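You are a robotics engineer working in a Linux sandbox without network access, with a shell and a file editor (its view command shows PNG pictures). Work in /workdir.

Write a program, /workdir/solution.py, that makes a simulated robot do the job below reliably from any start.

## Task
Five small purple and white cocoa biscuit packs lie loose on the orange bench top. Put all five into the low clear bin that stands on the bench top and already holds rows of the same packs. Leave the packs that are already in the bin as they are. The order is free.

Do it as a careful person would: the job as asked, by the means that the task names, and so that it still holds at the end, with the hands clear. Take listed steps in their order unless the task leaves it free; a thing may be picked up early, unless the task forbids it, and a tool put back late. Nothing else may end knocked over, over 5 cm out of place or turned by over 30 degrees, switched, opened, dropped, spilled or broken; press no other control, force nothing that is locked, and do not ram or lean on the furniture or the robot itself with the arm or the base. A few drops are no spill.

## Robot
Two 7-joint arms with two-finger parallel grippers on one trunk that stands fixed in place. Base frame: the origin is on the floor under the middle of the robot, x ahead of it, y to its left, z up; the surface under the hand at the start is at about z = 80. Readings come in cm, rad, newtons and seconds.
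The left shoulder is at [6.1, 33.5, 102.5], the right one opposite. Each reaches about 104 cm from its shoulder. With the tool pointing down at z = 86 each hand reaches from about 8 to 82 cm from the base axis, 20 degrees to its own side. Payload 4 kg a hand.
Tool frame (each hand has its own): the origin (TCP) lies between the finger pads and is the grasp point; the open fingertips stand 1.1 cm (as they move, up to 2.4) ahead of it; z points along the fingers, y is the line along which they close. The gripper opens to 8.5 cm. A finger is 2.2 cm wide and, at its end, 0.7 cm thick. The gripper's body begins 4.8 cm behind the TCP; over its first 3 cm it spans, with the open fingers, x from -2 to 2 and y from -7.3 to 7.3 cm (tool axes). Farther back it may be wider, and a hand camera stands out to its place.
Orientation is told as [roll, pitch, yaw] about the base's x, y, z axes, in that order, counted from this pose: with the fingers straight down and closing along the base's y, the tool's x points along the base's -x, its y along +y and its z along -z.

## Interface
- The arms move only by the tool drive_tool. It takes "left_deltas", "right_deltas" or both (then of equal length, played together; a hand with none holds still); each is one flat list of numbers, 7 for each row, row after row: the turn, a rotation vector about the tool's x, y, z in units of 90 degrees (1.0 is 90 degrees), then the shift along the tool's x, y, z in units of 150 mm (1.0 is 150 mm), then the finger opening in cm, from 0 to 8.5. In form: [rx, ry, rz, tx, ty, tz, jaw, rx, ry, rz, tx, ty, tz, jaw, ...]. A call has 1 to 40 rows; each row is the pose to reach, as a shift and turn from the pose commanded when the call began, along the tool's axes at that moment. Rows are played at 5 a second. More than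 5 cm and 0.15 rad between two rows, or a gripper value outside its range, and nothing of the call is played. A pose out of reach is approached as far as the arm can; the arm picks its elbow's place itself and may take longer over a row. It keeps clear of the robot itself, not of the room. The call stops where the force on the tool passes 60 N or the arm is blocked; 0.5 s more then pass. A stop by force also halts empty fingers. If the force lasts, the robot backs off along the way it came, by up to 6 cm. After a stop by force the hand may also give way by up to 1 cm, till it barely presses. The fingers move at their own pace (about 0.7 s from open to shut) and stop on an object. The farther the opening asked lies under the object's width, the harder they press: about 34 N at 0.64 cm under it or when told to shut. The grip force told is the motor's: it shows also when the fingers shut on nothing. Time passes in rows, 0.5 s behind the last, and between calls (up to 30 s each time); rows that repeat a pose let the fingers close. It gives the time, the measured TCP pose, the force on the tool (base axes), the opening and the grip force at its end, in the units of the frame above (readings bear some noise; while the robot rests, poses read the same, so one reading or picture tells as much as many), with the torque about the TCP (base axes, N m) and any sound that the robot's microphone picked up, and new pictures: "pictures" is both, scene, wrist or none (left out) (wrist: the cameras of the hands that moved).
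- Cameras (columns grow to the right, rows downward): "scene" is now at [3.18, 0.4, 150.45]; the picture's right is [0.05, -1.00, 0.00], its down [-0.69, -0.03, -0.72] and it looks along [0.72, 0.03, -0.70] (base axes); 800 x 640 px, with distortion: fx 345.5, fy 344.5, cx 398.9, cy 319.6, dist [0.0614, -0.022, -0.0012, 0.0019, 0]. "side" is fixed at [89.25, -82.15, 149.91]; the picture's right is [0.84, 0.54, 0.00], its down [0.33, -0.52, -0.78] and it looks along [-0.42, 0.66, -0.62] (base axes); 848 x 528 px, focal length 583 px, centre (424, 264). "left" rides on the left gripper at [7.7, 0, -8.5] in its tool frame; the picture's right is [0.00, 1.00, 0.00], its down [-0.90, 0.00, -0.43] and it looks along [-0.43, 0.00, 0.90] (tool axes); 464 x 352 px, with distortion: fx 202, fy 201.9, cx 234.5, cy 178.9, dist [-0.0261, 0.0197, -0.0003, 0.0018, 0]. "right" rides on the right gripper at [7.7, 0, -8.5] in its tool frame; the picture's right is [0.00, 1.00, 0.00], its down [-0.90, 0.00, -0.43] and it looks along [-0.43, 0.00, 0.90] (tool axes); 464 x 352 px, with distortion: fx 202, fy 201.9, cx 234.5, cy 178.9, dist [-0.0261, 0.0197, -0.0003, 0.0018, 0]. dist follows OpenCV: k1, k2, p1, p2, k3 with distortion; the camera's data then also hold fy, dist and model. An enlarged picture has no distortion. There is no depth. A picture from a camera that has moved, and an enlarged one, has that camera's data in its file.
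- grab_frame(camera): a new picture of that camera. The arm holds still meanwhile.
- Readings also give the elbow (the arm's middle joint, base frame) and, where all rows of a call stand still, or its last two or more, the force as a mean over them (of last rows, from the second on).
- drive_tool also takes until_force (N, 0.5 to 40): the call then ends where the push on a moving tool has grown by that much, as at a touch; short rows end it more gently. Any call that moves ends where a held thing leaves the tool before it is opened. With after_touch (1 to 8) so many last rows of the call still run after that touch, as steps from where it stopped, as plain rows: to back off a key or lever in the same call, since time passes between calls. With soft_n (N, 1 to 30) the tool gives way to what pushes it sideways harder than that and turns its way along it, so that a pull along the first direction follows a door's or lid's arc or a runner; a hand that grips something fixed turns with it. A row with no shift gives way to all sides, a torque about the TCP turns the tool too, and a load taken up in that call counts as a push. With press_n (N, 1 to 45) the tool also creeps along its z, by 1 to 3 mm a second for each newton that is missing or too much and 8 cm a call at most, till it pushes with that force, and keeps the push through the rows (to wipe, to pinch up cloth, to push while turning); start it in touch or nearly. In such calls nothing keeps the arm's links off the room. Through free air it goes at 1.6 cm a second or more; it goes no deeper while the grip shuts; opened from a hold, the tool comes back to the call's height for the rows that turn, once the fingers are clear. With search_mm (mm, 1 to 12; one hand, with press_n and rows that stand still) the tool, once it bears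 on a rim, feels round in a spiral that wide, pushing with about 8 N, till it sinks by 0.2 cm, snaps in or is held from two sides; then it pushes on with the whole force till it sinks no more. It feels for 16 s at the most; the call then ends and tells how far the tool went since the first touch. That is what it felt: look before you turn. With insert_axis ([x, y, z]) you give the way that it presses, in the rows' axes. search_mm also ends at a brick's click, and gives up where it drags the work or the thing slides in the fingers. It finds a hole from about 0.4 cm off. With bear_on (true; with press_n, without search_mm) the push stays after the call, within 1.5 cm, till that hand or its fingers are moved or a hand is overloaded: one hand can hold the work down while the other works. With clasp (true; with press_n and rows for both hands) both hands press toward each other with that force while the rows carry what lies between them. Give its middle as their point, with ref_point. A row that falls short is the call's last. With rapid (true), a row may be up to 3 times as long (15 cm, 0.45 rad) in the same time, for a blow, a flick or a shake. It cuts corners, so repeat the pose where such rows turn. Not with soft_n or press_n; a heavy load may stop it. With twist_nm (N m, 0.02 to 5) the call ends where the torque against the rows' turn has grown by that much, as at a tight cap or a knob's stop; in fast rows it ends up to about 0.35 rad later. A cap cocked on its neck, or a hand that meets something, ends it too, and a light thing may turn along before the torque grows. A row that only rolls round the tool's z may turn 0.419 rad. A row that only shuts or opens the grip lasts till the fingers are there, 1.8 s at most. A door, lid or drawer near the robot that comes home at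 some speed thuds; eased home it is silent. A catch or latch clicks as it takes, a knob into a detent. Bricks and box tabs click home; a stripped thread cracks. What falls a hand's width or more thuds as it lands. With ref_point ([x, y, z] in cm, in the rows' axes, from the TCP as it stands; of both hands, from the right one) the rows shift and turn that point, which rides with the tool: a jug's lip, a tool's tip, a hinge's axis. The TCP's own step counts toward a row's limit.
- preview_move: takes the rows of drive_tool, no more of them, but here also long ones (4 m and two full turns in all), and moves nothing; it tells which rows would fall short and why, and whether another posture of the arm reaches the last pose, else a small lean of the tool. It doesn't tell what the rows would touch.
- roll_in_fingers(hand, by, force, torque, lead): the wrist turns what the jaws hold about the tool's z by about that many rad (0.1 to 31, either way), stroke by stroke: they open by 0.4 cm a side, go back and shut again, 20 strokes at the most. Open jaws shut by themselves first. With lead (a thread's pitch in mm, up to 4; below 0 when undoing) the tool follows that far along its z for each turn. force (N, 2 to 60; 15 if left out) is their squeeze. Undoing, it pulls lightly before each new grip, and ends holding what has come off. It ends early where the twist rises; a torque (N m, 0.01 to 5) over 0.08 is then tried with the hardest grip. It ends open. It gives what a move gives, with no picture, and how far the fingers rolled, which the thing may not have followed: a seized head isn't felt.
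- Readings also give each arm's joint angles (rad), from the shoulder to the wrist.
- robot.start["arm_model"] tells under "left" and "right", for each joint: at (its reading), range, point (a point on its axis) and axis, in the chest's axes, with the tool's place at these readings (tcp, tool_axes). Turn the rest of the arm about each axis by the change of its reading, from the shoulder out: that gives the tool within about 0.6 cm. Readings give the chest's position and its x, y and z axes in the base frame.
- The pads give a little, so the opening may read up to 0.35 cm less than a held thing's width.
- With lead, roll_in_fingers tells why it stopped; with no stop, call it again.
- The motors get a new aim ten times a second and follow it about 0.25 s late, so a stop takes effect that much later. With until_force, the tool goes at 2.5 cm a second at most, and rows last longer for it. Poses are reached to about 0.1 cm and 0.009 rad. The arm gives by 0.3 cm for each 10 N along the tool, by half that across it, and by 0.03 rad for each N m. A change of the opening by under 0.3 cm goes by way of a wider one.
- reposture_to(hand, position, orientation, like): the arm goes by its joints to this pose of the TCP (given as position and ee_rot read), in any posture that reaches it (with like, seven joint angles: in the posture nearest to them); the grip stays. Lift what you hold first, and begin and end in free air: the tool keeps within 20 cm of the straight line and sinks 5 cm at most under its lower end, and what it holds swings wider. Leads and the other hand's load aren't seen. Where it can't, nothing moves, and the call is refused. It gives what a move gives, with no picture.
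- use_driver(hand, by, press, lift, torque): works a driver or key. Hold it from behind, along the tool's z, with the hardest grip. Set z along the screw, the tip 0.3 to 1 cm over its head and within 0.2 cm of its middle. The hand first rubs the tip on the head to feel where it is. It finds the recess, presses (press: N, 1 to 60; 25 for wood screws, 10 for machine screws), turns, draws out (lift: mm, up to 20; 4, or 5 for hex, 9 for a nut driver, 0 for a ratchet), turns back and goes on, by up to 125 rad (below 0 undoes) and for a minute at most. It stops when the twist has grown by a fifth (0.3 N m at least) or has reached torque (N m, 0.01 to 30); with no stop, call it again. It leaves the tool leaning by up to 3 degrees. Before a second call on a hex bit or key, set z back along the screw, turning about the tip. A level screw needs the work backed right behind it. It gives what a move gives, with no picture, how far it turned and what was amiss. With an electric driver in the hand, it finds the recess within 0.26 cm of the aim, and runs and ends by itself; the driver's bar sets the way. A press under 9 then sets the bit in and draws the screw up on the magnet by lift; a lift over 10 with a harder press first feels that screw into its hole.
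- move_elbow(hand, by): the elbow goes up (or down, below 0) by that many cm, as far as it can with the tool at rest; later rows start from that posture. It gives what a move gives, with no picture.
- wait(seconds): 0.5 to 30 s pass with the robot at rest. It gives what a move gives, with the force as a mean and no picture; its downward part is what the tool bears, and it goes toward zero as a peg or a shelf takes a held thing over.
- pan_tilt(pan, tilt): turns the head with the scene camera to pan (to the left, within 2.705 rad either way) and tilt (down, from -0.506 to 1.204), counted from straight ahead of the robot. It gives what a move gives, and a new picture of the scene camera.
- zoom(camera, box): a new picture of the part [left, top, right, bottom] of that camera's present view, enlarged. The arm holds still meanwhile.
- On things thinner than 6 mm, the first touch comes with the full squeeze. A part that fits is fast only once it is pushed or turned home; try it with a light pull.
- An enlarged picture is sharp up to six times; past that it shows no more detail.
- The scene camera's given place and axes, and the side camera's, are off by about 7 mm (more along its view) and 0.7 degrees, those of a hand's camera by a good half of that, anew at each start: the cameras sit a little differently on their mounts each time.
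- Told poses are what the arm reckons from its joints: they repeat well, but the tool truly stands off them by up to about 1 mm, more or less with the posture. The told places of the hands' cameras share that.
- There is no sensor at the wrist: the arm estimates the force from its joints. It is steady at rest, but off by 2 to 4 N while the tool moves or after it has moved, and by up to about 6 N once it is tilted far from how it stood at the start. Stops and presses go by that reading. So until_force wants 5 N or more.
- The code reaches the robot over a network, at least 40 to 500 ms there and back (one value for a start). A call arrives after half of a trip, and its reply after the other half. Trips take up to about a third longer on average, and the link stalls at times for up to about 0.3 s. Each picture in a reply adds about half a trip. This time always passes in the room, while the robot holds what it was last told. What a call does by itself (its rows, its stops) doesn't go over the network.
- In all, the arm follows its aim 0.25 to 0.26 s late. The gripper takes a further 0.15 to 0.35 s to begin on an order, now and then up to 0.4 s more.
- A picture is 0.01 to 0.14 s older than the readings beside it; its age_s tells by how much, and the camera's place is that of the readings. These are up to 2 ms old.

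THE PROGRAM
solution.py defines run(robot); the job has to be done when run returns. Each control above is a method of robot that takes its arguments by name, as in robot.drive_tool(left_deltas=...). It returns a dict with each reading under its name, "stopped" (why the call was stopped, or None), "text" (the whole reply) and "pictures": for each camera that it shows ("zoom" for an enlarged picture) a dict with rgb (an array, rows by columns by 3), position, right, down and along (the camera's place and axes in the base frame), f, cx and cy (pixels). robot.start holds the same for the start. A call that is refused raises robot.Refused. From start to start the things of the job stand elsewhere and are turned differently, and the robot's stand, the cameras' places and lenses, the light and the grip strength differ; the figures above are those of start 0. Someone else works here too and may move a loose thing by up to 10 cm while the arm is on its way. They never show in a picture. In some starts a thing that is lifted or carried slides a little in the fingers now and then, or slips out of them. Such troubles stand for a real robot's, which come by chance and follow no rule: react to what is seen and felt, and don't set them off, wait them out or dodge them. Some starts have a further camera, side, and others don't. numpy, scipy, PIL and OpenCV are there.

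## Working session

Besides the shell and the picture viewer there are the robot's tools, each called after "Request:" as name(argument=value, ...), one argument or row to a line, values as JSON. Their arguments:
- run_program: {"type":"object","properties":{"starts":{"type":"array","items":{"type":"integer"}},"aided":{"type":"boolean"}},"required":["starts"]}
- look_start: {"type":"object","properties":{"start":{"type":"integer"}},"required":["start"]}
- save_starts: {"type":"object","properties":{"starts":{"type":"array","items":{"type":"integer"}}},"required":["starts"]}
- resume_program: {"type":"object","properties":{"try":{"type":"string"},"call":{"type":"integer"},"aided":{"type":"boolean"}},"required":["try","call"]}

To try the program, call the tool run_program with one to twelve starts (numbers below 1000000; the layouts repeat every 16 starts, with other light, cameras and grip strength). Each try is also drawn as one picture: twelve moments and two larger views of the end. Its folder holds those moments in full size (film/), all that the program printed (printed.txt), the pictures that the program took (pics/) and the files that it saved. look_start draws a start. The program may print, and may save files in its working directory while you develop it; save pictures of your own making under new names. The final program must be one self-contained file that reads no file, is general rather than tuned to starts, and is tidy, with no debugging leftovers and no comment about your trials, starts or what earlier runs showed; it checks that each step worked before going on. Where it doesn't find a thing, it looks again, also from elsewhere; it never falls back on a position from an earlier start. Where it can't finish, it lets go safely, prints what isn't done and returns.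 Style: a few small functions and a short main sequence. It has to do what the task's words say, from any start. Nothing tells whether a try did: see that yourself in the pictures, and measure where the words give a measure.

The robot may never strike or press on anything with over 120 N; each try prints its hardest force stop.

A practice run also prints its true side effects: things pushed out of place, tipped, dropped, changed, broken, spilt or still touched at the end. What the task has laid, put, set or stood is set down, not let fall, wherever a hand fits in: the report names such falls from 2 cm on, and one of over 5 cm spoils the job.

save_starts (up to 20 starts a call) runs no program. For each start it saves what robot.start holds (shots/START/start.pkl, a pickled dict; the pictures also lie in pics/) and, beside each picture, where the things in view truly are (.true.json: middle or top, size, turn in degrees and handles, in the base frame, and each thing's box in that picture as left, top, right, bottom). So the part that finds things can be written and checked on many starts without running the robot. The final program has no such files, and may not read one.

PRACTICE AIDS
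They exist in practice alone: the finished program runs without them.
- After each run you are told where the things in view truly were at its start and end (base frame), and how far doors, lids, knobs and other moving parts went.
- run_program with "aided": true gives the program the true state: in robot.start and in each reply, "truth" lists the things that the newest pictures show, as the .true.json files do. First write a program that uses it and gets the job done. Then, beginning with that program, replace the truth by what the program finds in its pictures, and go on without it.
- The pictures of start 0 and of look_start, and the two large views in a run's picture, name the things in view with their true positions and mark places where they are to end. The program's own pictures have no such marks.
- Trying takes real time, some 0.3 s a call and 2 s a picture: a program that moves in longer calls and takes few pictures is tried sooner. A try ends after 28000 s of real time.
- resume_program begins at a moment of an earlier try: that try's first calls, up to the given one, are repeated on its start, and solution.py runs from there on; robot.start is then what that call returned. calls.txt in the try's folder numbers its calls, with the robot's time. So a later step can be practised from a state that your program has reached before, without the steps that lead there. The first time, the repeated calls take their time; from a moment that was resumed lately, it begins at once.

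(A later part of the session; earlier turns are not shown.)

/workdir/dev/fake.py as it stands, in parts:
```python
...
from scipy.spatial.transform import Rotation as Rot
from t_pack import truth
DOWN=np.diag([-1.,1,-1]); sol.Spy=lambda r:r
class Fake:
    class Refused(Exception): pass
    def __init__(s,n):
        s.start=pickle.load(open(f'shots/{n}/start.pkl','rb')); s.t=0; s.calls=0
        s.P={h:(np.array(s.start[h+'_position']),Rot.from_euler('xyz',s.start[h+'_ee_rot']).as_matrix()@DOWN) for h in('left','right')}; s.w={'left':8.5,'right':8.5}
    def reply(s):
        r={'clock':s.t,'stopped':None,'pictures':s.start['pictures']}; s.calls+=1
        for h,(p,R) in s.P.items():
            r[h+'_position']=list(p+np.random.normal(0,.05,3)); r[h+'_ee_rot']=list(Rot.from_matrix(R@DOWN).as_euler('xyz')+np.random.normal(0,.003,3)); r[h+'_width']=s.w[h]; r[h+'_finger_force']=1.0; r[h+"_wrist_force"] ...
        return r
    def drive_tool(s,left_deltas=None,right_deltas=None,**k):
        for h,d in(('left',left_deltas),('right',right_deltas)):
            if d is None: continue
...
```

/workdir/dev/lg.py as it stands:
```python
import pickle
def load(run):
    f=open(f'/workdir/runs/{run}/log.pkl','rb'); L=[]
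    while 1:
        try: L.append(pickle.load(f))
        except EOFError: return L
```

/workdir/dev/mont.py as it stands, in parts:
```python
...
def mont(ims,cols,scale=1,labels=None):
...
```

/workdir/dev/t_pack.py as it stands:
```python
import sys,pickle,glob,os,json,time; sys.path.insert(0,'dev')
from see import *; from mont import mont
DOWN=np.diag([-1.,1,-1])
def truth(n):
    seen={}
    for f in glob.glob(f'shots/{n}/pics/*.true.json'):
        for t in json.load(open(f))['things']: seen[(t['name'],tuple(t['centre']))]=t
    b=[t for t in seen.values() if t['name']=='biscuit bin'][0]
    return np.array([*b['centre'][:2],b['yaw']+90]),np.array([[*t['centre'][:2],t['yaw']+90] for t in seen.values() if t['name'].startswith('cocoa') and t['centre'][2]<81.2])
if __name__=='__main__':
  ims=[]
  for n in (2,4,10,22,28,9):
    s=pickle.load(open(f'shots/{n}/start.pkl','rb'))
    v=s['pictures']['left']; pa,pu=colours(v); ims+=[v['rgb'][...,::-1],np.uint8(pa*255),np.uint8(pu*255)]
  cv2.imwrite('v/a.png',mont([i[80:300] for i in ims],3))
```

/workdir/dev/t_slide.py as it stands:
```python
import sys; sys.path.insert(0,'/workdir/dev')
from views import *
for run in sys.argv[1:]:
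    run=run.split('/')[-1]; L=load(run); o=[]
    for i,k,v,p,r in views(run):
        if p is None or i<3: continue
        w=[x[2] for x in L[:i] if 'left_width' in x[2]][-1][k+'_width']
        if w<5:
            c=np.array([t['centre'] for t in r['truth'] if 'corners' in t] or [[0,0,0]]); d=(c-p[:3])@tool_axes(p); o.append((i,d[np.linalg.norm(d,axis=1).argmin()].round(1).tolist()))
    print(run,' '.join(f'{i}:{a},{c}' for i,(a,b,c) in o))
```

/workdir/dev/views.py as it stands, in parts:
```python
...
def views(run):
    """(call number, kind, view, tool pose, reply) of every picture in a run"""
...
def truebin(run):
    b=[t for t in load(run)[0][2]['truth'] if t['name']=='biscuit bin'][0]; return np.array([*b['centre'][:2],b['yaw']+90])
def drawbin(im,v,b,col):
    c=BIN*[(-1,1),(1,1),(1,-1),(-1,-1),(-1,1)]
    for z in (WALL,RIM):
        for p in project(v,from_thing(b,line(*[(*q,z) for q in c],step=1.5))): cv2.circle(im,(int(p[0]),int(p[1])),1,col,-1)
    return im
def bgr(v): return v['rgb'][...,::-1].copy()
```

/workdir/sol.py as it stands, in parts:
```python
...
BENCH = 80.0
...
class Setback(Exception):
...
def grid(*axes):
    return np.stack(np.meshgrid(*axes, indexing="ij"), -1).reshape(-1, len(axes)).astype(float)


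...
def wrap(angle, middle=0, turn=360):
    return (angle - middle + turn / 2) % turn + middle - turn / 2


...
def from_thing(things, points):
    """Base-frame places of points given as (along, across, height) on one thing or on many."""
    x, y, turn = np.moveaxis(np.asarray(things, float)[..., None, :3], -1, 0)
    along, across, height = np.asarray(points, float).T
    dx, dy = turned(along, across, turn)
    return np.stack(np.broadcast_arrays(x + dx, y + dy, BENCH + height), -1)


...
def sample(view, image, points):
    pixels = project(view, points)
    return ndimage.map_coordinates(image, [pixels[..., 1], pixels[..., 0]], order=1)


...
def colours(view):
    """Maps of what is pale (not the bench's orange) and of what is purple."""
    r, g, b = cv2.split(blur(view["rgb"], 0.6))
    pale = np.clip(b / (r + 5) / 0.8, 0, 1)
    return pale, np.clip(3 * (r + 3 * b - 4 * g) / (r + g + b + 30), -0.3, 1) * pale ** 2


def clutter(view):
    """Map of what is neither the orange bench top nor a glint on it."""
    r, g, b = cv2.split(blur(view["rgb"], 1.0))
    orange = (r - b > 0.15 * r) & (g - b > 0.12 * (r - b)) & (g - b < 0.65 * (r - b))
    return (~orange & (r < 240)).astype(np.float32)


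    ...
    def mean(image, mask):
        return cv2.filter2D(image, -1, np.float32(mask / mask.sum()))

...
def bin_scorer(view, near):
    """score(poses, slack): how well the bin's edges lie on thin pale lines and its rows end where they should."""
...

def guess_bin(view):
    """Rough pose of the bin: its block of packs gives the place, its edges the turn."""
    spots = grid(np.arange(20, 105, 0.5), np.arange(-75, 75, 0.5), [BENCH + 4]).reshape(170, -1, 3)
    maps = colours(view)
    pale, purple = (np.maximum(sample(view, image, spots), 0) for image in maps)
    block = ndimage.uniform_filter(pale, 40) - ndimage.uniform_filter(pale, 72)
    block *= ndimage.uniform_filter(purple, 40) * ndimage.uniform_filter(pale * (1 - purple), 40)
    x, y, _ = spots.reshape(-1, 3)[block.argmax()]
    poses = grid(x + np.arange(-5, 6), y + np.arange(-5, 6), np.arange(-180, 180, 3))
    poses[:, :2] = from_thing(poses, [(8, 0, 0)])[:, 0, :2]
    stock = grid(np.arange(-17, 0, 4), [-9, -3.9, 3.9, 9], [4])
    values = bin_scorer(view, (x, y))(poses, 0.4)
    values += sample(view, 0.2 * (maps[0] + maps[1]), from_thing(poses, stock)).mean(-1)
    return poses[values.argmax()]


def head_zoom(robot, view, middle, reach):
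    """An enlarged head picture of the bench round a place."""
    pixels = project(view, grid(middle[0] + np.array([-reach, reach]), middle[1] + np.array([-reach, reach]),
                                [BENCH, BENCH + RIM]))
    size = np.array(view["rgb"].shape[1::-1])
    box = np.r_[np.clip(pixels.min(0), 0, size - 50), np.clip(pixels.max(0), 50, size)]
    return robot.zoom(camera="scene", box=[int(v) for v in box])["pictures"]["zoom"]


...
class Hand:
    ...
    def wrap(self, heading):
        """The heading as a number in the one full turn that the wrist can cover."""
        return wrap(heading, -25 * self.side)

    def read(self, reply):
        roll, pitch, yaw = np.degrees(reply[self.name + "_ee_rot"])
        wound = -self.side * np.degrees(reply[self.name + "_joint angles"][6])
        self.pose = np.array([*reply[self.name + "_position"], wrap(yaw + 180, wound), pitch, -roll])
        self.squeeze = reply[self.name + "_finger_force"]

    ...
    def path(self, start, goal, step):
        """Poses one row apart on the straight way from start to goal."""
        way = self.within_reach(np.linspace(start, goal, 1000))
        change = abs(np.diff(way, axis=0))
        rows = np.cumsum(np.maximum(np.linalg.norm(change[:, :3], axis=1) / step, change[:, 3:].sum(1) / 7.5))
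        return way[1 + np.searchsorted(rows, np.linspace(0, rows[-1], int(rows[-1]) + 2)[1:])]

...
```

```bash
cd /workdir && python3 dev/t_slide.py runs/009_* runs/010_* 2>&1 | grep -v start13 | cut -c1-400; cat > /tmp/a.py <<'E'
import sys; sys.path.insert(0,'/workdir/dev')
from views import *
V=list(views('010_start13'))
v=[x for x in V if x[0]==9][0][2]
im=bgr(v); print(im.shape)
drawbin(im,v,truebin('010_start13'),(0,255,0))
cv2.imwrite('/workdir/v/a.png',np.vstack([im,cv2.cvtColor(np.uint8(clutter(v)*255),cv2.COLOR_GRAY2BGR)]))
E
python3 /tmp/a.py
```

```text
009_start1 21:-0.1,1.5 24:-0.1,1.5 27:-0.2,1.5 39:-0.0,1.5 42:-0.1,1.4 45:-0.1,1.4 57:-0.0,1.4 60:-0.0,1.4 63:-0.0,1.4 76:-0.3,1.5 79:-0.2,1.5 82:-0.2,1.4 94:-0.0,1.4 97:-0.1,1.7 100:-0.1,1.7
009_start10 31:-0.1,1.8 35:-0.1,1.9 38:-0.0,1.7 50:0.1,1.8 53:0.1,1.8 57:0.1,1.9 69:0.1,1.9 72:0.1,1.8 75:-0.0,1.7 88:0.1,1.7 91:0.1,1.8 94:0.0,1.8 106:0.0,1.8 109:0.2,1.8 112:0.1,1.6
009_start2 31:0.0,1.4 34:0.0,1.5 38:0.1,1.3 50:-1.0,1.4 53:-1.0,1.5 56:-1.1,1.3 68:0.0,1.4 71:0.1,1.4 74:-0.0,1.4 87:0.0,1.6 91:-0.0,1.5 95:0.1,1.5 107:0.1,1.5 110:0.1,1.5 113:0.1,1.6
009_start3 22:-0.1,1.7 25:-0.1,1.7 28:-0.1,1.7 40:-0.1,1.5 43:-0.1,1.6 46:-0.1,1.5 59:-0.0,1.5 62:0.1,1.5 65:0.0,1.3 77:0.1,1.4 81:-0.0,1.5 84:-0.1,1.5 96:-0.1,1.9 99:-0.1,1.9 102:-0.1,1.7
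009_start6 21:0.0,2.0 24:-0.2,2.0 27:-0.1,1.9 39:0.1,1.9 42:0.0,1.9 45:0.0,1.9 57:0.2,1.8 60:0.1,1.9 63:0.0,1.8 76:0.0,1.9 79:0.1,2.0 82:0.0,2.0 94:0.1,2.0 97:-0.0,1.9 100:0.0,1.8
009_start9 21:0.0,1.5 24:0.1,1.5 27:0.0,1.4 39:0.1,1.5 43:0.1,1.6 46:0.1,1.5 58:0.1,1.6 61:0.1,1.5 64:0.1,1.5 77:-0.1,1.5 80:-0.1,1.4 83:-0.0,1.4 97:-0.2,1.6 100:-0.3,1.8 103:-0.2,1.8
010_start11 22:-0.1,1.8 25:-0.1,1.8 29:-0.1,1.7 42:-0.0,1.6 45:-0.0,1.7 49:-0.1,1.6 62:-0.1,1.9 65:0.0,1.8 69:-0.1,1.8 83:0.0,1.7 87:0.1,1.8 91:0.2,1.8 104:-0.0,1.6 108:-0.3,1.8 112:-0.2,1.7
010_start12 22:0.1,1.5 25:0.1,1.6 29:0.1,1.6 42:0.1,1.7 47:0.0,1.7 51:0.1,1.6 64:0.1,1.6 67:0.2,1.6 71:0.1,1.6 85:-0.1,1.5 89:-0.1,1.5 93:-0.0,1.5 107:-0.1,1.9 111:-0.2,1.9 115:-0.1,1.8
010_start14 22:-1.1,1.3 25:-1.2,1.4 29:-1.1,1.4 42:-0.0,1.6 45:-0.1,1.6 49:-0.1,1.5 62:0.1,1.7 65:-0.1,1.8 69:-0.0,1.6 83:0.1,1.5 86:0.0,1.6 90:0.1,1.5 104:-0.0,1.5 107:0.0,1.6 111:-0.1,1.5
010_start15 22:0.1,1.8 25:0.1,1.9 29:0.0,1.9 42:0.1,1.9 45:0.1,1.8 49:0.0,1.8 62:0.2,2.0 65:0.2,1.9 69:0.2,1.9 83:-0.2,1.9 87:-0.2,1.9 91:-0.3,1.9 104:-0.3,2.1 107:-0.3,1.9 111:-0.3,2.0
010_start4 22:-0.3,1.9 26:-0.3,1.8 30:-0.2,1.8 43:-0.2,1.8 46:-0.2,1.9 50:-0.2,1.8 74:-0.2,1.7 77:-0.2,1.6 81:-0.2,1.6 95:-0.2,1.7 98:-0.3,1.7 102:-0.2,1.6 115:-0.0,1.8 118:0.1,1.8 122:0.0,1.9
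010_start5 23:-0.0,1.6 26:0.0,1.5 30:-0.0,1.6 43:0.2,1.6 46:0.2,1.7 51:0.2,1.5 65:-1.1,1.4 68:-1.1,1.4 72:-1.2,1.4 85:-0.0,1.6 88:-0.1,1.9 92:-0.0,1.8 105:-0.1,1.6 108:-0.1,1.5 112:-0.2,1.6
010_start7 22:-0.0,2.0 25:-0.1,1.9 29:-0.0,1.8 42:0.0,1.8 45:-0.1,1.9 49:0.1,1.7 62:0.1,1.8 65:0.1,1.8 69:0.1,1.8 83:0.1,1.5 86:0.1,1.4 90:0.0,1.5 103:0.0,1.6 106:0.1,1.5 110:0.1,1.5
010_start8 23:-0.1,1.6 26:-0.2,1.5 30:-0.2,1.5 43:0.1,1.7 46:0.0,1.6 52:0.0,1.5 66:-0.1,1.7 69:-0.1,1.7 73:-0.1,1.6 86:-0.1,1.6 89:-0.1,1.6 93:-0.1,1.6 106:-0.0,1.6 109:-0.1,1.6 113:-0.0,1.6
(640, 800, 3)
```

View /workdir/v/a.png

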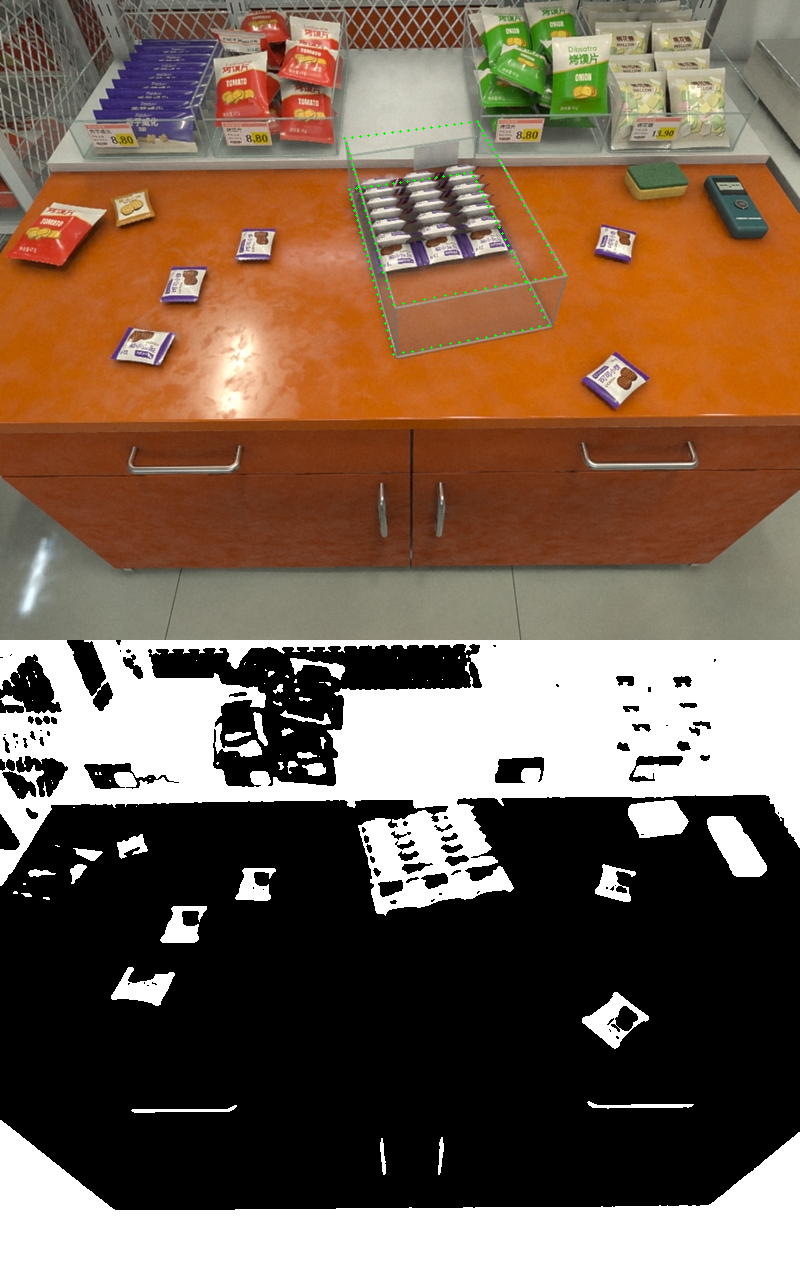

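```bash
cd /workdir && cp sol.py dev/sol_v2.py && cat > dev/t_guess.py <<'E'
import sys,io,contextlib,time,os; sys.path.insert(0,'/workdir/dev')
from views import *
import pickle
np.set_printoptions(linewidth=200,suppress=True)
C='/workdir/dev/wide.pkl'
D=pickle.load(open(C,'rb')) if os.path.exists(C) else {}
for run in sorted(os.listdir('/workdir/runs')):
    if run in D or run<'008' or not os.path.exists(f'/workdir/runs/{run}/log.pkl'): continue
    L=load(run)
    if 'truth' not in L[0][2]: continue
    Z=[r['pictures']['zoom'] for k,kw,r in L if k=='zoom' and kw['box'][2]-kw['box'][0]>450]
    if Z: D[run]=(Z[0],truebin(run))
pickle.dump(D,open(C,'wb'))
if __name__=='__main__':
  for run,(view,b) in D.items():
    spots = grid(np.arange(20, 105, 0.5), np.arange(-75, 75, 0.5), [BENCH + 4]).reshape(170, -1, 3)
    maps = colours(view)
    pale, purple = (np.maximum(sample(view, image, spots), 0) for image in maps)
    U=ndimage.uniform_filter
    o=[]
    orange=sample(view,1-clutter(view),spots)
    base=U(purple, 40) * U(pale * (1 - purple), 40)
    for block in ((U(pale, 40) - U(pale, 72))*base, (U(orange,80)-U(orange,40))*base, (U(orange,80)-U(orange,40))*base*U(orange,80)**2,(U(orange,80)-U(orange,40))*U(purple,40)**.5*U(pale * (1 - purple), 40)*U(orange,80)):
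        c=from_thing(b,[(-8,0,0)])[0]; d=np.linalg.norm(spots[...,:2]-c[:2],axis=-1)
        near=np.where(d<12,block,-1); p=spots.reshape(-1,3)[near.argmax()]
        o.append((round(float(block[d>20].max()/near.max()),2),(p-c)[:2].round(0).tolist()))
    print(run,b.round(),o)
E
python3 dev/t_guess.py
```

```text
009_start1 [ 70.  -6. 179.] [(0.36, [-3.0, 1.0]), (0.32, [-3.0, 1.0]), (0.18, [-3.0, 1.0]), (0.44, [-3.0, 1.0])]
009_start10 [68. -6.  6.] [(0.44, [-2.0, 2.0]), (0.43, [-2.0, 2.0]), (0.11, [-2.0, 3.0]), (0.23, [-2.0, 2.0])]
009_start2 [ 56.   4. 266.] [(0.44, [-4.0, -1.0]), (0.41, [-3.0, -1.0]), (0.18, [-3.0, -1.0]), (0.41, [-1.0, -1.0])]
009_start3 [57.  1.  4.] [(0.34, [-1.0, -1.0]), (0.32, [-1.0, 2.0]), (0.09, [-1.0, -1.0]), (0.25, [-1.0, -1.0])]
009_start6 [ 73. -14.   3.] [(0.36, [-2.0, 1.0]), (0.53, [-2.0, 1.0]), (0.32, [-2.0, 2.0]), (0.5, [-2.0, 1.0])]
009_start9 [ 71. -10. 191.] [(0.26, [-6.0, 2.0]), (0.19, [-5.0, 2.0]), (0.12, [-5.0, 2.0]), (0.35, [-5.0, 2.0])]
010_start13 [ 73.  -6. 193.] [(1.05, [-5.0, 0.0]), (1.42, [-5.0, 0.0]), (0.83, [-6.0, -0.0]), (0.9, [-5.0, 0.0])]
010_start14 [ 53. -11.  -5.] [(0.39, [-1.0, 3.0]), (0.39, [-1.0, 3.0]), (0.08, [-1.0, 3.0]), (0.21, [-1.0, 3.0])]
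010_start15 [71. -1.  0.] [(0.06, [-2.0, 2.0]), (0.01, [-2.0, 2.0]), (0.02, [-2.0, 2.0]), (0.07, [-2.0, 2.0])]
010_start4 [ 72. -11. -24.] [(0.37, [-2.0, 1.0]), (0.36, [-1.0, 0.0]), (0.09, [-1.0, 0.0]), (0.26, [-1.0, 0.0])]
010_start7 [ 61.  -6. -26.] [(0.33, [-3.0, 0.0]), (0.35, [-1.0, 0.0]), (0.16, [-1.0, 0.0]), (0.39, [-2.0, -0.0])]
010_start8 [59.  3. -2.] [(0.37, [-1.0, -2.0]), (0.42, [-1.0, 1.0]), (0.15, [-1.0, 0.0]), (0.3, [-1.0, -2.0])]
```

```bash
cd /workdir && python3 - <<'E'
s=open('sol.py').read()
old=s[s.index('def guess_bin(view):'):s.index('def head_zoom')]
new='''def bench_top(view):
    """Map of the orange bench, with all that lies on it."""
    outlines, _ = cv2.findContours(np.uint8(1 - clutter(view)), cv2.RETR_EXTERNAL, cv2.CHAIN_APPROX_SIMPLE)
    hull = cv2.convexHull(max(outlines, key=cv2.contourArea))
    return cv2.fillConvexPoly(np.zeros(view["rgb"].shape[:2], np.float32), hull, 1)


def guess_bin(view):
    """Rough pose of the bin: the block of packs on the bench gives the place, the edges give the turn."""
    spots = grid(np.arange(20, 105, 0.5), np.arange(-75, 75, 0.5), [BENCH + 4]).reshape(170, -1, 3)
    pale, purple = colours(view)
    tint = np.maximum(purple, 0)
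    shares = [ndimage.uniform_filter(sample(view, image * bench_top(view), spots), 40)
              for image in (tint, pale * (1 - tint))]
    x, y, _ = spots.reshape(-1, 3)[np.argmax(shares[0] * shares[1] ** 2)]
    poses = grid(x + np.arange(-6, 7), y + np.arange(-6, 7), np.arange(-180, 180, 3))
    poses[:, :2] = from_thing(poses, [(8, 0, 0)])[:, 0, :2]
    stock = grid(np.arange(-17, 0, 4), [-9, -3.9, 3.9, 9], [4])
    values = bin_scorer(view, (x, y))(poses, 0.4)
    values += sample(view, 0.2 * (pale + purple), from_thing(poses, stock)).mean(-1)
    guess_bin.dbg = spots, shares[0] * shares[1] ** 2, poses, values  # DEV
    return poses[values.argmax()]


'''
open('sol.py','w').write(s.replace(old,new))
t=open('dev/t_guess.py').read()
t=t.replace("if k=='zoom' and kw['box'][2]-kw['box'][0]>450]","if k=='zoom'][3:]")
t=t[:t.index("if __name__")]+'''
from t_pack import truth
if len(sys.argv)>1:
    for n in sorted(map(int,os.listdir('/workdir/shots'))): D[n]=(pickle.load(open(f'/workdir/shots/{n}/start.pkl','rb'))['pictures']['scene'],truth(n)[0])
from sol import *
for run,(view,b) in D.items():
    t=time.time(); g=guess_bin(view); t=time.time()-t
    spots,block,poses,values=guess_bin.dbg
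    c=from_thing(b,[(-8,0,0)])[0]; d=np.linalg.norm(spots[...,:2]-c[:2],axis=-1)
    near=np.where(d<12,block,-1); p=spots.reshape(-1,3)[near.argmax()]
    far=(abs(wrap(poses[:,2]-b[2]))>15)|(np.linalg.norm(poses[:,:2]-g[:2],axis=1)>4)
    e=g-b; e[2]=wrap(e[2])
    print(run,b.round(),'ratio',round(float(block[d>22].max()/near.max()),2),(p-c)[:2].round(0),'err',e.round(1),'val',values.max().round(2),values[far].max().round(2),round(t,1))
'''
open('dev/t_guess.py','w').write(t)
E
rm dev/wide.pkl; python3 dev/t_guess.py all
```

```text
009_start1 [ 70.  -6. 179.] ratio 0.13 [-3.  0.] err [1.4 1.  1. ] val 0.42 0.33 1.6
009_start10 [68. -6.  6.] ratio 0.13 [-1.  2.] err [-0.2  0.8  0. ] val 0.44 0.4 1.4
009_start2 [ 56.   4. 266.] ratio 0.69 [-3. -1.] err [-0.8 -0.2  1. ] val 0.46 0.34 1.0
009_start3 [57.  1.  4.] ratio 0.18 [-1.  1.] err [-0.   0.5 -1. ] val 0.46 0.39 1.4
009_start6 [ 73. -14.   3.] ratio 0.09 [-2.  2.] err [-0.9 -0.5  0. ] val 0.39 0.36 1.0
009_start9 [ 71. -10. 191.] ratio 0.16 [-5.  2.] err [-1.   1.4  1. ] val 0.34 0.3 1.3
010_start11 [ 61. -10.  13.] ratio 0.12 [-0. -0.] err [ 0.7 -0.1 -1. ] val 0.41 0.4 1.1
010_start12 [56. -1.  4.] ratio 0.12 [-1.  2.] err [-0.7  0.8 -1. ] val 0.46 0.41 1.3
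010_start13 [ 73.  -6. 193.] ratio 0.18 [-4. -0.] err [-0.2 -0.4 -1. ] val 0.39 0.32 1.0
010_start14 [ 53. -11.  -5.] ratio 0.12 [-1.  1.] err [-0.2  1.  -1. ] val 0.46 0.41 1.1
010_start15 [71. -1.  0.] ratio 0.15 [-2.  2.] err [-0.5  0.   0. ] val 0.38 0.37 1.1
010_start4 [ 72. -11. -24.] ratio 0.16 [-2.  1.] err [ 0.2 -0.5  0. ] val 0.45 0.41 1.0
010_start5 [59. -1.  5.] ratio 0.13 [0. 2.] err [1.2 0.8 1. ] val 0.46 0.42 1.1
010_start7 [ 61.  -6. -26.] ratio 0.12 [-2.  0.] err [-0.5 -0.6  2. ] val 0.47 0.39 1.0
010_start8 [59.  3. -2.] ratio 0.09 [-1. -0.] err [-0.9 -1.3 -1. ] val 0.45 0.41 1.1
0 [ 63.  -9. -33.] ratio 0.14 [1. 1.] err [-0.4  0.9  0. ] val 0.41 0.4 1.0
1 [ 70.  -6. 179.] ratio 0.15 [-3.  0.] err [1.4 1.  1. ] val 0.39 0.31 1.1
2 [ 56.   4. 266.] ratio 0.11 [-3. -1.] err [-0.3 -0.7  1. ] val 0.39 0.33 1.0
3 [57.  1.  4.] ratio 0.2 [-1.  0.] err [-0.  0. -1.] val 0.48 0.41 1.0
4 [ 72. -11. -24.] ratio 0.21 [-2.  0.] err [ 0.2 -1.   0. ] val 0.43 0.4 1.0
5 [59. -1.  5.] ratio 0.14 [0. 2.] err [1.2 0.8 1. ] val 0.42 0.41 1.0
6 [ 73. -14.   3.] ratio 0.34 [-2.  2.] err [-0.9 -0.5  0. ] val 0.38 0.37 1.0
7 [ 61.  -6. -26.] ratio 0.12 [-1.  0.] err [ 0.  -0.6  2. ] val 0.45 0.4 0.7
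8 [59.  3. -2.] ratio 0.09 [-1. -0.] err [ 0.1 -1.3 -1. ] val 0.42 0.4 0.9
9 [ 71. -10. 191.] ratio 0.2 [-5.  1.] err [-1.1  1.3 -2. ] val 0.32 0.3 0.6
10 [68. -6.  6.] ratio 0.14 [-1.  2.] err [-0.2  0.8  0. ] val 0.42 0.39 0.6
11 [ 61. -10.  13.] ratio 0.14 [-0.  0.] err [ 0.7 -0.6 -1. ] val 0.42 0.39 0.8
12 [56. -1.  4.] ratio 0.12 [-1.  2.] err [0.3 1.2 2. ] val 0.44 0.4 0.6
13 [ 73.  -6. 193.] ratio 0.21 [-4.  0.] err [-0.2 -0.9 -1. ] val 0.3 0.27 0.6
14 [ 53. -11.  -5.] ratio 0.13 [-1.  1.] err [-1.2  2.  -1. ] val 0.43 0.39 0.9
15 [71. -1.  0.] ratio 0.18 [-1.  2.] err [ -18.    1. -180.] val 0.37 0.37 0.6
16 [ 63.  -9. -33.] ratio 0.13 [1. 0.] err [-0.4  0.4  0. ] val 0.42 0.39 0.6
17 [ 70.  -6. 179.] ratio 0.18 [-5. -1.] err [-0.6 -0.5  1. ] val 0.35 0.29 1.0
18 [ 56.   4. 266.] ratio 0.14 [-1. -1.] err [ 0.2 -0.2  1. ] val 0.45 0.37 0.7
19 [57.  1.  3.] ratio 0.19 [-1.  0.] err [-0.5  0.   0. ] val 0.43 0.4 0.9
20 [ 72. -11. -24.] ratio 0.17 [-1.  1.] err [ 0.7 -0.5  0. ] val 0.46 0.39 0.8
21 [59. -1.  5.] ratio 0.18 [-1. -0.] err [-17.3  -1.4 178. ] val 0.42 0.42 0.8
22 [ 73. -14.   3.] ratio 0.13 [-1. -1.] err [-0.4 -1.   0. ] val 0.43 0.39 1.0
23 [ 61.  -6. -26.] ratio 0.23 [-1.  1.] err [ 1.3 -0.4 -1. ] val 0.42 0.4 0.7
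24 [59.  3. -2.] ratio 0.12 [-1. -0.] err [-0.4 -0.3 -1. ] val 0.42 0.41 0.6
25 [ 71. -10. 191.] ratio 0.19 [-4.  0.] err [ 0.5 -0.1  1. ] val 0.34 0.29 0.8
26 [68. -6.  6.] ratio 0.11 [-0.  2.] err [ 0.8  0.4 -3. ] val 0.41 0.39 0.7
27 [ 61. -10.  13.] ratio 0.21 [0. 1.] err [ 1.2  1.4 -1. ] val 0.4 0.39 0.7
28 [56. -1.  4.] ratio 0.11 [0. 1.] err [ 1.3 -0.8  2. ] val 0.45 0.38 0.9
29 [ 73.  -6. 193.] ratio 0.14 [-3.  1.] err [ 0.8  0.1 -1. ] val 0.32 0.31 0.7
30 [ 53. -11.  -5.] ratio 0.1 [-1.  1.] err [ 0.3  1.  -1. ] val 0.43 0.4 0.8
31 [71. -1.  0.] ratio 0.16 [ 0. -0.] err [ 0.  -0.5  0. ] val 0.41 0.39 0.6
34 [ 56.   4. 266.] ratio 0.18 [-2. -2.] err [-0.8 -1.2  1. ] val 0.43 0.35 0.7
35 [57.  1.  3.] ratio 0.23 [-1. -0.] err [0.5 0.5 0. ] val 0.44 0.39 0.7
41 [ 71. -10. 191.] ratio 0.18 [-5. -0.] err [-4.6 -1.2 -2. ] val 0.33 0.33 0.9
50 [ 56.   4. 266.] ratio 0.1 [-2. -1.] err [ 0.8 -0.7 -2. ] val 0.43 0.35 0.7
```

```bash
cd /workdir && cat > dev/t_guess2.py <<'E'
import sys,io,contextlib,time,os,pickle; sys.path.insert(0,'/workdir/dev')
from views import *
from t_pack import truth
from sol import *
from multiprocessing import Pool
np.set_printoptions(linewidth=200,suppress=True)
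D=pickle.load(open('/workdir/dev/wide.pkl','rb'))
if len(sys.argv)>1:
    for n in sorted(map(int,os.listdir('/workdir/shots'))): D[n]=(pickle.load(open(f'/workdir/shots/{n}/start.pkl','rb'))['pictures']['scene'],truth(n)[0])
def q(f,*a):
    with contextlib.redirect_stdout(io.StringIO()): return f(*a)
def one(run):
    view,b=D[run]
    g=guess_bin(view); spots,block,poses,values=guess_bin.dbg; o=[]
    for k in (0,90,180,270):
        m=abs(wrap(poses[:,2]-b[2]-k))<45; p=poses[m][values[m].argmax()]
        f,s=q(fit_bin,view,p); o.append((round(float(values[m].max()),2),round(float(s),2)))
        if k==0: e=f-b; e[2]=wrap(e[2])
    return f'{run} {b.round()} {e.round(1)} {o} margin {o[0][1]-max(x[1] for x in o[1:]):.2f}'
cv2.setNumThreads(1)
with Pool(4) as P:
    for l in P.imap(one,list(D)): print(l)
E
nproc; python3 dev/t_guess2.py all
```

```text
2
009_start1 [ 70.  -6. 179.] [1.1 1.1 0.2] [(0.42, 0.48), (0.27, 0.1), (0.31, 0.25), (0.28, 0.07)] margin 0.23
009_start10 [68. -6.  6.] [-0.6  0.6 -0.3] [(0.44, 0.32), (0.34, 0.08), (0.4, 0.17), (0.32, 0.11)] margin 0.15
009_start2 [ 56.   4. 266.] [-0.3 -0.4  0.4] [(0.46, 0.53), (0.31, 0.1), (0.34, 0.17), (0.33, 0.16)] margin 0.36
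009_start3 [57.  1.  4.] [-0.1  0.  -0.5] [(0.46, 0.43), (0.34, 0.1), (0.39, 0.16), (0.37, 0.13)] margin 0.27
009_start6 [ 73. -14.   3.] [-0.9 -0.1 -0.8] [(0.39, 0.23), (0.32, 0.13), (0.36, 0.15), (0.31, 0.13)] margin 0.08
009_start9 [ 71. -10. 191.] [-1.4  1.5 -0.7] [(0.34, 0.26), (0.28, 0.11), (0.28, 0.12), (0.3, 0.06)] margin 0.14
010_start11 [ 61. -10.  13.] [ 0.7 -0.6 -1. ] [(0.41, 0.37), (0.34, 0.11), (0.4, 0.16), (0.33, 0.07)] margin 0.21
010_start12 [56. -1.  4.] [-0.2  0.7  0.8] [(0.46, 0.39), (0.33, 0.08), (0.41, 0.14), (0.35, 0.13)] margin 0.25
010_start13 [ 73.  -6. 193.] [-0.2 -0.2  0.1] [(0.39, 0.37), (0.28, 0.13), (0.27, 0.16), (0.27, 0.09)] margin 0.21
010_start14 [ 53. -11.  -5.] [-0.4  1.2  0.1] [(0.46, 0.31), (0.34, 0.08), (0.41, 0.13), (0.39, 0.12)] margin 0.18
010_start15 [71. -1.  0.] [-0.7  0.7 -0.3] [(0.38, 0.16), (0.32, 0.1), (0.37, 0.12), (0.36, 0.1)] margin 0.04
010_start4 [ 72. -11. -24.] [ 0.5 -0.7  0.8] [(0.45, 0.3), (0.35, 0.1), (0.41, 0.16), (0.37, 0.12)] margin 0.14
010_start5 [59. -1.  5.] [0.8 0.6 0.2] [(0.46, 0.41), (0.32, 0.07), (0.42, 0.17), (0.32, 0.14)] margin 0.24
010_start7 [ 61.  -6. -26.] [-0.5 -0.6  0.3] [(0.47, 0.37), (0.32, 0.1), (0.39, 0.14), (0.35, 0.14)] margin 0.23
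010_start8 [59.  3. -2.] [-0.4 -1.2 -1. ] [(0.45, 0.4), (0.33, 0.07), (0.41, 0.17), (0.35, 0.09)] margin 0.23
0 [ 63.  -9. -33.] [-0.3  0.9  1.1] [(0.41, 0.21), (0.32, 0.05), (0.4, 0.12), (0.35, 0.11)] margin 0.09
1 [ 70.  -6. 179.] [1.2 1.1 0.2] [(0.39, 0.36), (0.28, 0.11), (0.3, 0.18), (0.27, 0.06)] margin 0.18
2 [ 56.   4. 266.] [ 0.  -0.2  0.2] [(0.39, 0.35), (0.31, 0.08), (0.33, 0.11), (0.33, 0.13)] margin 0.22
3 [57.  1.  4.] [-0.1  0.1 -0.4] [(0.48, 0.3), (0.35, 0.09), (0.41, 0.14), (0.34, 0.09)] margin 0.16
4 [ 72. -11. -24.] [ 0.2 -1.   0.3] [(0.43, 0.19), (0.36, 0.08), (0.4, 0.13), (0.38, 0.1)] margin 0.06
5 [59. -1.  5.] [1.  0.4 0.3] [(0.42, 0.26), (0.3, 0.06), (0.41, 0.15), (0.32, 0.09)] margin 0.11
6 [ 73. -14.   3.] [-1.1 -0.  -1.1] [(0.38, 0.18), (0.3, 0.1), (0.37, 0.14), (0.31, 0.09)] margin 0.04
7 [ 61.  -6. -26.] [ 0.2 -0.6  0.1] [(0.45, 0.28), (0.31, 0.07), (0.4, 0.14), (0.33, 0.1)] margin 0.14
8 [59.  3. -2.] [-0.4 -1.2 -1. ] [(0.42, 0.28), (0.33, 0.09), (0.4, 0.14), (0.34, 0.07)] margin 0.14
9 [ 71. -10. 191.] [-1.2  1.5 -0.6] [(0.32, 0.19), (0.29, 0.06), (0.28, 0.06), (0.3, 0.06)] margin 0.13
10 [68. -6.  6.] [-0.5  0.5 -0.3] [(0.42, 0.23), (0.32, 0.07), (0.39, 0.16), (0.32, 0.08)] margin 0.07
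11 [ 61. -10.  13.] [ 0.7 -0.5 -0.8] [(0.42, 0.25), (0.35, 0.1), (0.39, 0.15), (0.32, 0.08)] margin 0.10
12 [56. -1.  4.] [-0.1  0.8  0.9] [(0.44, 0.31), (0.32, 0.06), (0.4, 0.13), (0.33, 0.1)] margin 0.18
13 [ 73.  -6. 193.] [-0.2 -0.2  0.1] [(0.3, 0.19), (0.25, 0.06), (0.23, 0.03), (0.27, 0.09)] margin 0.10
14 [ 53. -11.  -5.] [-0.3  1.3  0.3] [(0.43, 0.21), (0.35, 0.09), (0.39, 0.11), (0.39, 0.11)] margin 0.10
15 [71. -1.  0.] [-0.4  0.7 -0.1] [(0.36, 0.11), (0.32, 0.08), (0.37, 0.11), (0.34, 0.07)] margin 0.00
16 [ 63.  -9. -33.] [-0.3  0.   0.5] [(0.42, 0.26), (0.33, 0.06), (0.39, 0.11), (0.35, 0.11)] margin 0.15
17 [ 70.  -6. 179.] [-0.8 -0.6 -0.5] [(0.35, 0.32), (0.26, 0.1), (0.28, 0.16), (0.27, 0.1)] margin 0.16
18 [ 56.   4. 266.] [ 0.2 -0.1 -0.3] [(0.45, 0.29), (0.35, 0.08), (0.33, 0.08), (0.37, 0.14)] margin 0.15
19 [57.  1.  3.] [0.2 0.3 0.4] [(0.43, 0.21), (0.33, 0.09), (0.4, 0.12), (0.35, 0.11)] margin 0.09
20 [ 72. -11. -24.] [ 0.8 -0.7 -0.8] [(0.46, 0.23), (0.33, 0.08), (0.39, 0.13), (0.33, 0.11)] margin 0.10
21 [59. -1.  5.] [-0.6 -0.3 -0.4] [(0.39, 0.2), (0.32, 0.06), (0.42, 0.14), (0.34, 0.1)] margin 0.06
22 [ 73. -14.   3.] [-0.7 -0.8 -0.8] [(0.43, 0.23), (0.34, 0.12), (0.39, 0.15), (0.33, 0.11)] margin 0.08
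23 [ 61.  -6. -26.] [ 0.9 -0.2  0.1] [(0.42, 0.24), (0.34, 0.05), (0.4, 0.13), (0.37, 0.1)] margin 0.11
24 [59.  3. -2.] [-0.5 -0.  -0.4] [(0.42, 0.19), (0.32, 0.11), (0.41, 0.13), (0.34, 0.07)] margin 0.06
25 [ 71. -10. 191.] [0.4 0.1 0.4] [(0.34, 0.28), (0.28, 0.08), (0.26, 0.13), (0.28, 0.06)] margin 0.15
26 [68. -6.  6.] [ 1.   0.3 -0.6] [(0.41, 0.22), (0.32, 0.1), (0.39, 0.14), (0.31, 0.12)] margin 0.08
27 [ 61. -10.  13.] [ 1.3  0.8 -0.7] [(0.4, 0.26), (0.37, 0.09), (0.39, 0.14), (0.33, 0.08)] margin 0.12
28 [56. -1.  4.] [ 1.9 -0.6  0.5] [(0.45, 0.25), (0.32, 0.09), (0.38, 0.12), (0.32, 0.1)] margin 0.13
29 [ 73.  -6. 193.] [0.4 0.9 0.6] [(0.32, 0.21), (0.3, 0.11), (0.28, 0.03), (0.31, 0.09)] margin 0.10
30 [ 53. -11.  -5.] [ 0.3  1.1 -0.4] [(0.43, 0.19), (0.35, 0.11), (0.4, 0.11), (0.39, 0.13)] margin 0.06
31 [71. -1.  0.] [ 0.3 -0.3  0.2] [(0.41, 0.22), (0.33, 0.08), (0.39, 0.15), (0.34, 0.08)] margin 0.07
34 [ 56.   4. 266.] [-0.8 -0.9 -0.4] [(0.43, 0.29), (0.35, 0.09), (0.35, 0.08), (0.35, 0.12)] margin 0.17
35 [57.  1.  3.] [ 0.2 -0.   0.2] [(0.44, 0.33), (0.35, 0.08), (0.39, 0.15), (0.36, 0.08)] margin 0.18
41 [ 71. -10. 191.] [-0.9 -0.4 -1.1] [(0.33, 0.26), (0.28, 0.09), (0.29, 0.05), (0.32, 0.07)] margin 0.17
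50 [ 56.   4. 266.] [ 1.  -0.4 -0.2] [(0.43, 0.39), (0.29, 0.07), (0.35, 0.13), (0.34, 0.17)] margin 0.22
```

```bash
cd /workdir && cat > dev/t_guess3.py <<'E'
import sys,io,contextlib,time,os,pickle; sys.path.insert(0,'/workdir/dev')
from views import *
from multiprocessing import Pool
np.set_printoptions(linewidth=200,suppress=True)
D=pickle.load(open('/workdir/dev/wide.pkl','rb'))
def q(f,*a):
    with contextlib.redirect_stdout(io.StringIO()): return f(*a)
def one(run):
    view,b=D[run]
    i,k,hv,p,r=[x for x in views(run) if x[3] is not None and abs(x[3][2]-112)<1 and x[0]>5][0]
    g=guess_bin(view); spots,block,poses,values=guess_bin.dbg; o=[]
    for k in (0,90,180,270):
        m=abs(wrap(poses[:,2]-b[2]-k))<45; p=poses[m][values[m].argmax()]
        f,s=q(fit_bin,view,p); f2,s2=q(fit_bin,hv,f); o.append((round(float(s),2),round(float(s2),2)))
        if k==0: e=f2-b; e[2]=wrap(e[2])
    return f'{run} {b.round()} {e.round(1)} {o} margin {o[0][1]-max(x[1] for x in o[1:]):.2f}',bgr(hv)
cv2.setNumThreads(1); ims=[]
with Pool(2) as P:
    for l,im in P.imap(one,list(D)): print(l); ims.append(im)
cv2.imwrite('/workdir/v/a.png',mont([ims[i] for i in (0,4,6,10,11,12)],3))
E
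python3 dev/t_guess3.py
```

```text
009_start1 [ 70.  -6. 179.] [ 0.1 -0.1 -0.3] [(0.48, 0.34), (0.1, 0.11), (0.25, 0.15), (0.07, 0.1)] margin 0.19
009_start10 [68. -6.  6.] [ 0.1  0.2 -0.3] [(0.32, 0.2), (0.08, 0.07), (0.17, 0.08), (0.11, 0.09)] margin 0.11
009_start2 [ 56.   4. 266.] [-0.1  0.1 -0.1] [(0.53, 0.35), (0.1, 0.08), (0.17, 0.1), (0.16, 0.06)] margin 0.25
009_start3 [57.  1.  4.] [-0.4 -0.1 -0.5] [(0.43, 0.34), (0.1, 0.06), (0.16, 0.1), (0.13, 0.07)] margin 0.24
009_start6 [ 73. -14.   3.] [-0.1  0.4  0. ] [(0.23, 0.29), (0.13, 0.07), (0.15, 0.11), (0.13, 0.09)] margin 0.18
009_start9 [ 71. -10. 191.] [-0.4  0.  -0.2] [(0.26, 0.26), (0.11, 0.09), (0.12, 0.19), (0.06, 0.09)] margin 0.07
010_start11 [ 61. -10.  13.] [0.1 0.5 0.1] [(0.37, 0.38), (0.11, 0.08), (0.16, 0.12), (0.07, 0.08)] margin 0.26
010_start12 [56. -1.  4.] [-0.4  0.1  0.8] [(0.39, 0.32), (0.08, 0.07), (0.14, 0.1), (0.13, 0.08)] margin 0.22
010_start13 [ 73.  -6. 193.] [ 2.   3.2 -4.7] [(0.37, 0.0), (0.13, 0.0), (0.16, 0.0), (0.09, 0.0)] margin 0.00
010_start14 [ 53. -11.  -5.] [ 0.1  0.4 -0.2] [(0.31, 0.37), (0.08, 0.05), (0.13, 0.09), (0.12, 0.07)] margin 0.28
010_start15 [71. -1.  0.] [-0.7  0.1  0.5] [(0.16, 0.3), (0.1, 0.1), (0.12, 0.1), (0.1, 0.09)] margin 0.20
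010_start4 [ 72. -11. -24.] [0.2 0.2 0.3] [(0.3, 0.39), (0.1, 0.08), (0.16, 0.13), (0.12, 0.07)] margin 0.26
010_start5 [59. -1.  5.] [ 0.2  0.2 -0.5] [(0.41, 0.4), (0.07, 0.06), (0.17, 0.12), (0.14, 0.09)] margin 0.28
010_start7 [ 61.  -6. -26.] [-0.3  0.2  0.6] [(0.37, 0.39), (0.1, 0.08), (0.14, 0.13), (0.14, 0.07)] margin 0.26
010_start8 [59.  3. -2.] [-0.1  0.1  0.3] [(0.4, 0.35), (0.07, 0.06), (0.17, 0.11), (0.09, 0.06)] margin 0.24
```

View /workdir/v/a.png

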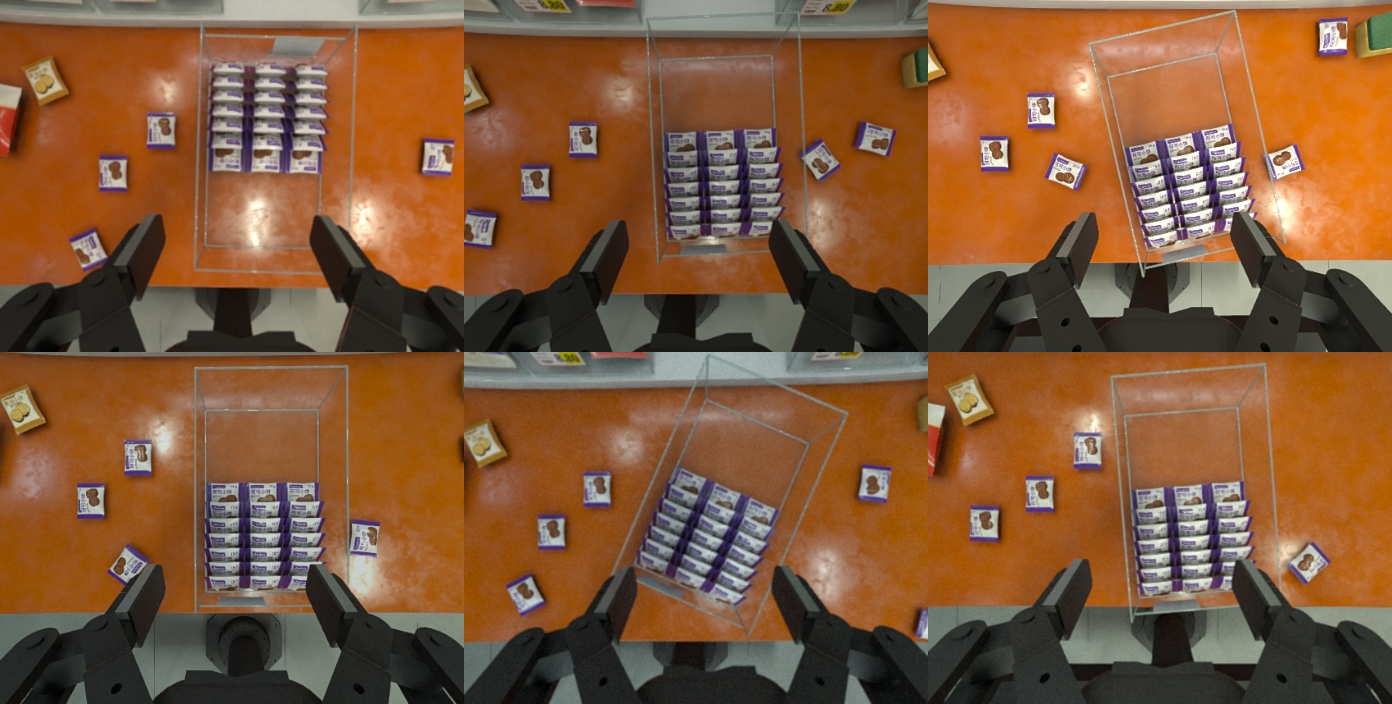

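```bash
cd /workdir && grep -n "left the tool" runs/*/printed.txt | cut -c1-220; n=$(grep -n "left the tool" runs/010_start13/printed.txt | head -1 | cut -d: -f1); sed -n "$((n-8)),$((n+12))p" runs/010_start13/printed.txt | cut -c1-200; python3 dev/t_slide.py runs/010_start13; grep -h "Looking" runs/010_start13/printed.txt | sort | uniq -c
```

```text
runs/010_start13/printed.txt:683:  919.7 right [75.8, -29.3, 95.5, -16.3, 30.3, -0.0] 3.0 0.3 [0.1, 1.5, 2.4] stopped in row 6 (right hand): the held thing left the tool; the commanded pose is now the measured one
runs/010_start13/printed.txt:690:Looking again: the right hand did not arrive (stopped in row 6 (right hand): the held thing left the tool; the commanded pose is now the measured one)
  907.8 right [75.8, -29.4, 97.0, -16.5, 30.1, 0.3] 7.42 0.1 [-0.3, 0.6, -0.6] None
  910.3 right [75.8, -29.4, 86.7, -15.6, 29.7, -0.4] 7.42 0.2 [1.0, 0.4, 0.3] None
  #499 grab_frame {'camera': 'right'}
seen [[76.4, -29.67, 164.0, 0.6]]
  914.0 right [75.8, -29.5, 82.7, -16.0, 30.1, 0.3] 7.42 0.0 [1.0, 0.9, 0.1] None
  #501 grab_frame {'camera': 'right'}
seen [[76.4, -29.67, 164.0, 0.6]]
  917.6 right [75.8, -29.4, 82.7, -16.0, 30.2, 0.3] 3.0 0.6 [0.3, 1.4, -0.1] None
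  919.7 right [75.8, -29.3, 95.5, -16.3, 30.3, -0.0] 3.0 0.3 [0.1, 1.5, 2.4] stopped in row 6 (right hand): the held thing left the tool; the commanded pose is now the measured one
  920.7 right [75.7, -29.3, 95.3, -16.2, 30.1, -0.1] 3.0 0.5 [0.5, 0.7, 0.4] None
  921.6 right [75.8, -29.3, 97.0, -16.2, 30.4, -0.1] 3.0 0.4 [0.8, 1.0, -1.6] None
  922.6 right [75.7, -29.4, 97.1, -16.2, 30.0, -0.2] 3.0 0.4 [-0.1, 1.0, -1.4] None
  924.3 right [75.8, -29.3, 86.7, -15.9, 29.8, 0.3] 3.0 0.6 [-0.1, -0.1, 0.7] None
  926.7 right [75.8, -29.4, 83.0, -15.9, 30.3, 0.1] 3.0 0.9 [0.7, 1.1, 1.0] None
  928.4 right [75.8, -29.4, 83.0, -15.9, 30.3, 0.1] 7.39 0.0 [0.5, 1.0, 0.6] None
Looking again: the right hand did not arrive (stopped in row 6 (right hand): the held thing left the tool; the commanded pose is now the measured one)
  930.4 right [75.8, -29.4, 97.0, -16.2, 29.6, -0.1] 7.39 0.1 [0.5, 0.8, -0.3] None
  934.6 right [30.0, -55.1, 109.9, 0.1, 0.2, -0.1] 7.39 0.1 [-0.1, 1.0, 0.9] None
0 of 5 packs were laid in the bin.
010_start13 23:-0.2,1.9 48:-0.1,1.8 75:-0.2,1.7 100:-0.3,1.9 125:-0.3,1.8 150:-0.3,1.8 175:-0.2,1.8 200:-0.3,2.0 226:-0.2,1.8 252:-0.4,1.9 278:-0.2,1.7 303:-0.2,1.8 328:-0.2,1.8 353:-0.3,2.0 378:-0.3,1.8 404:-0.3,1.8 429:-0.2,1.8 454:-0.2,1.8 479:-0.2,1.9
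     19 Looking again: the bin's free end is out of reach
      1 Looking again: the right hand did not arrive (stopped in row 6 (right hand): the held thing left the tool; the commanded pose is now the measured one)
```

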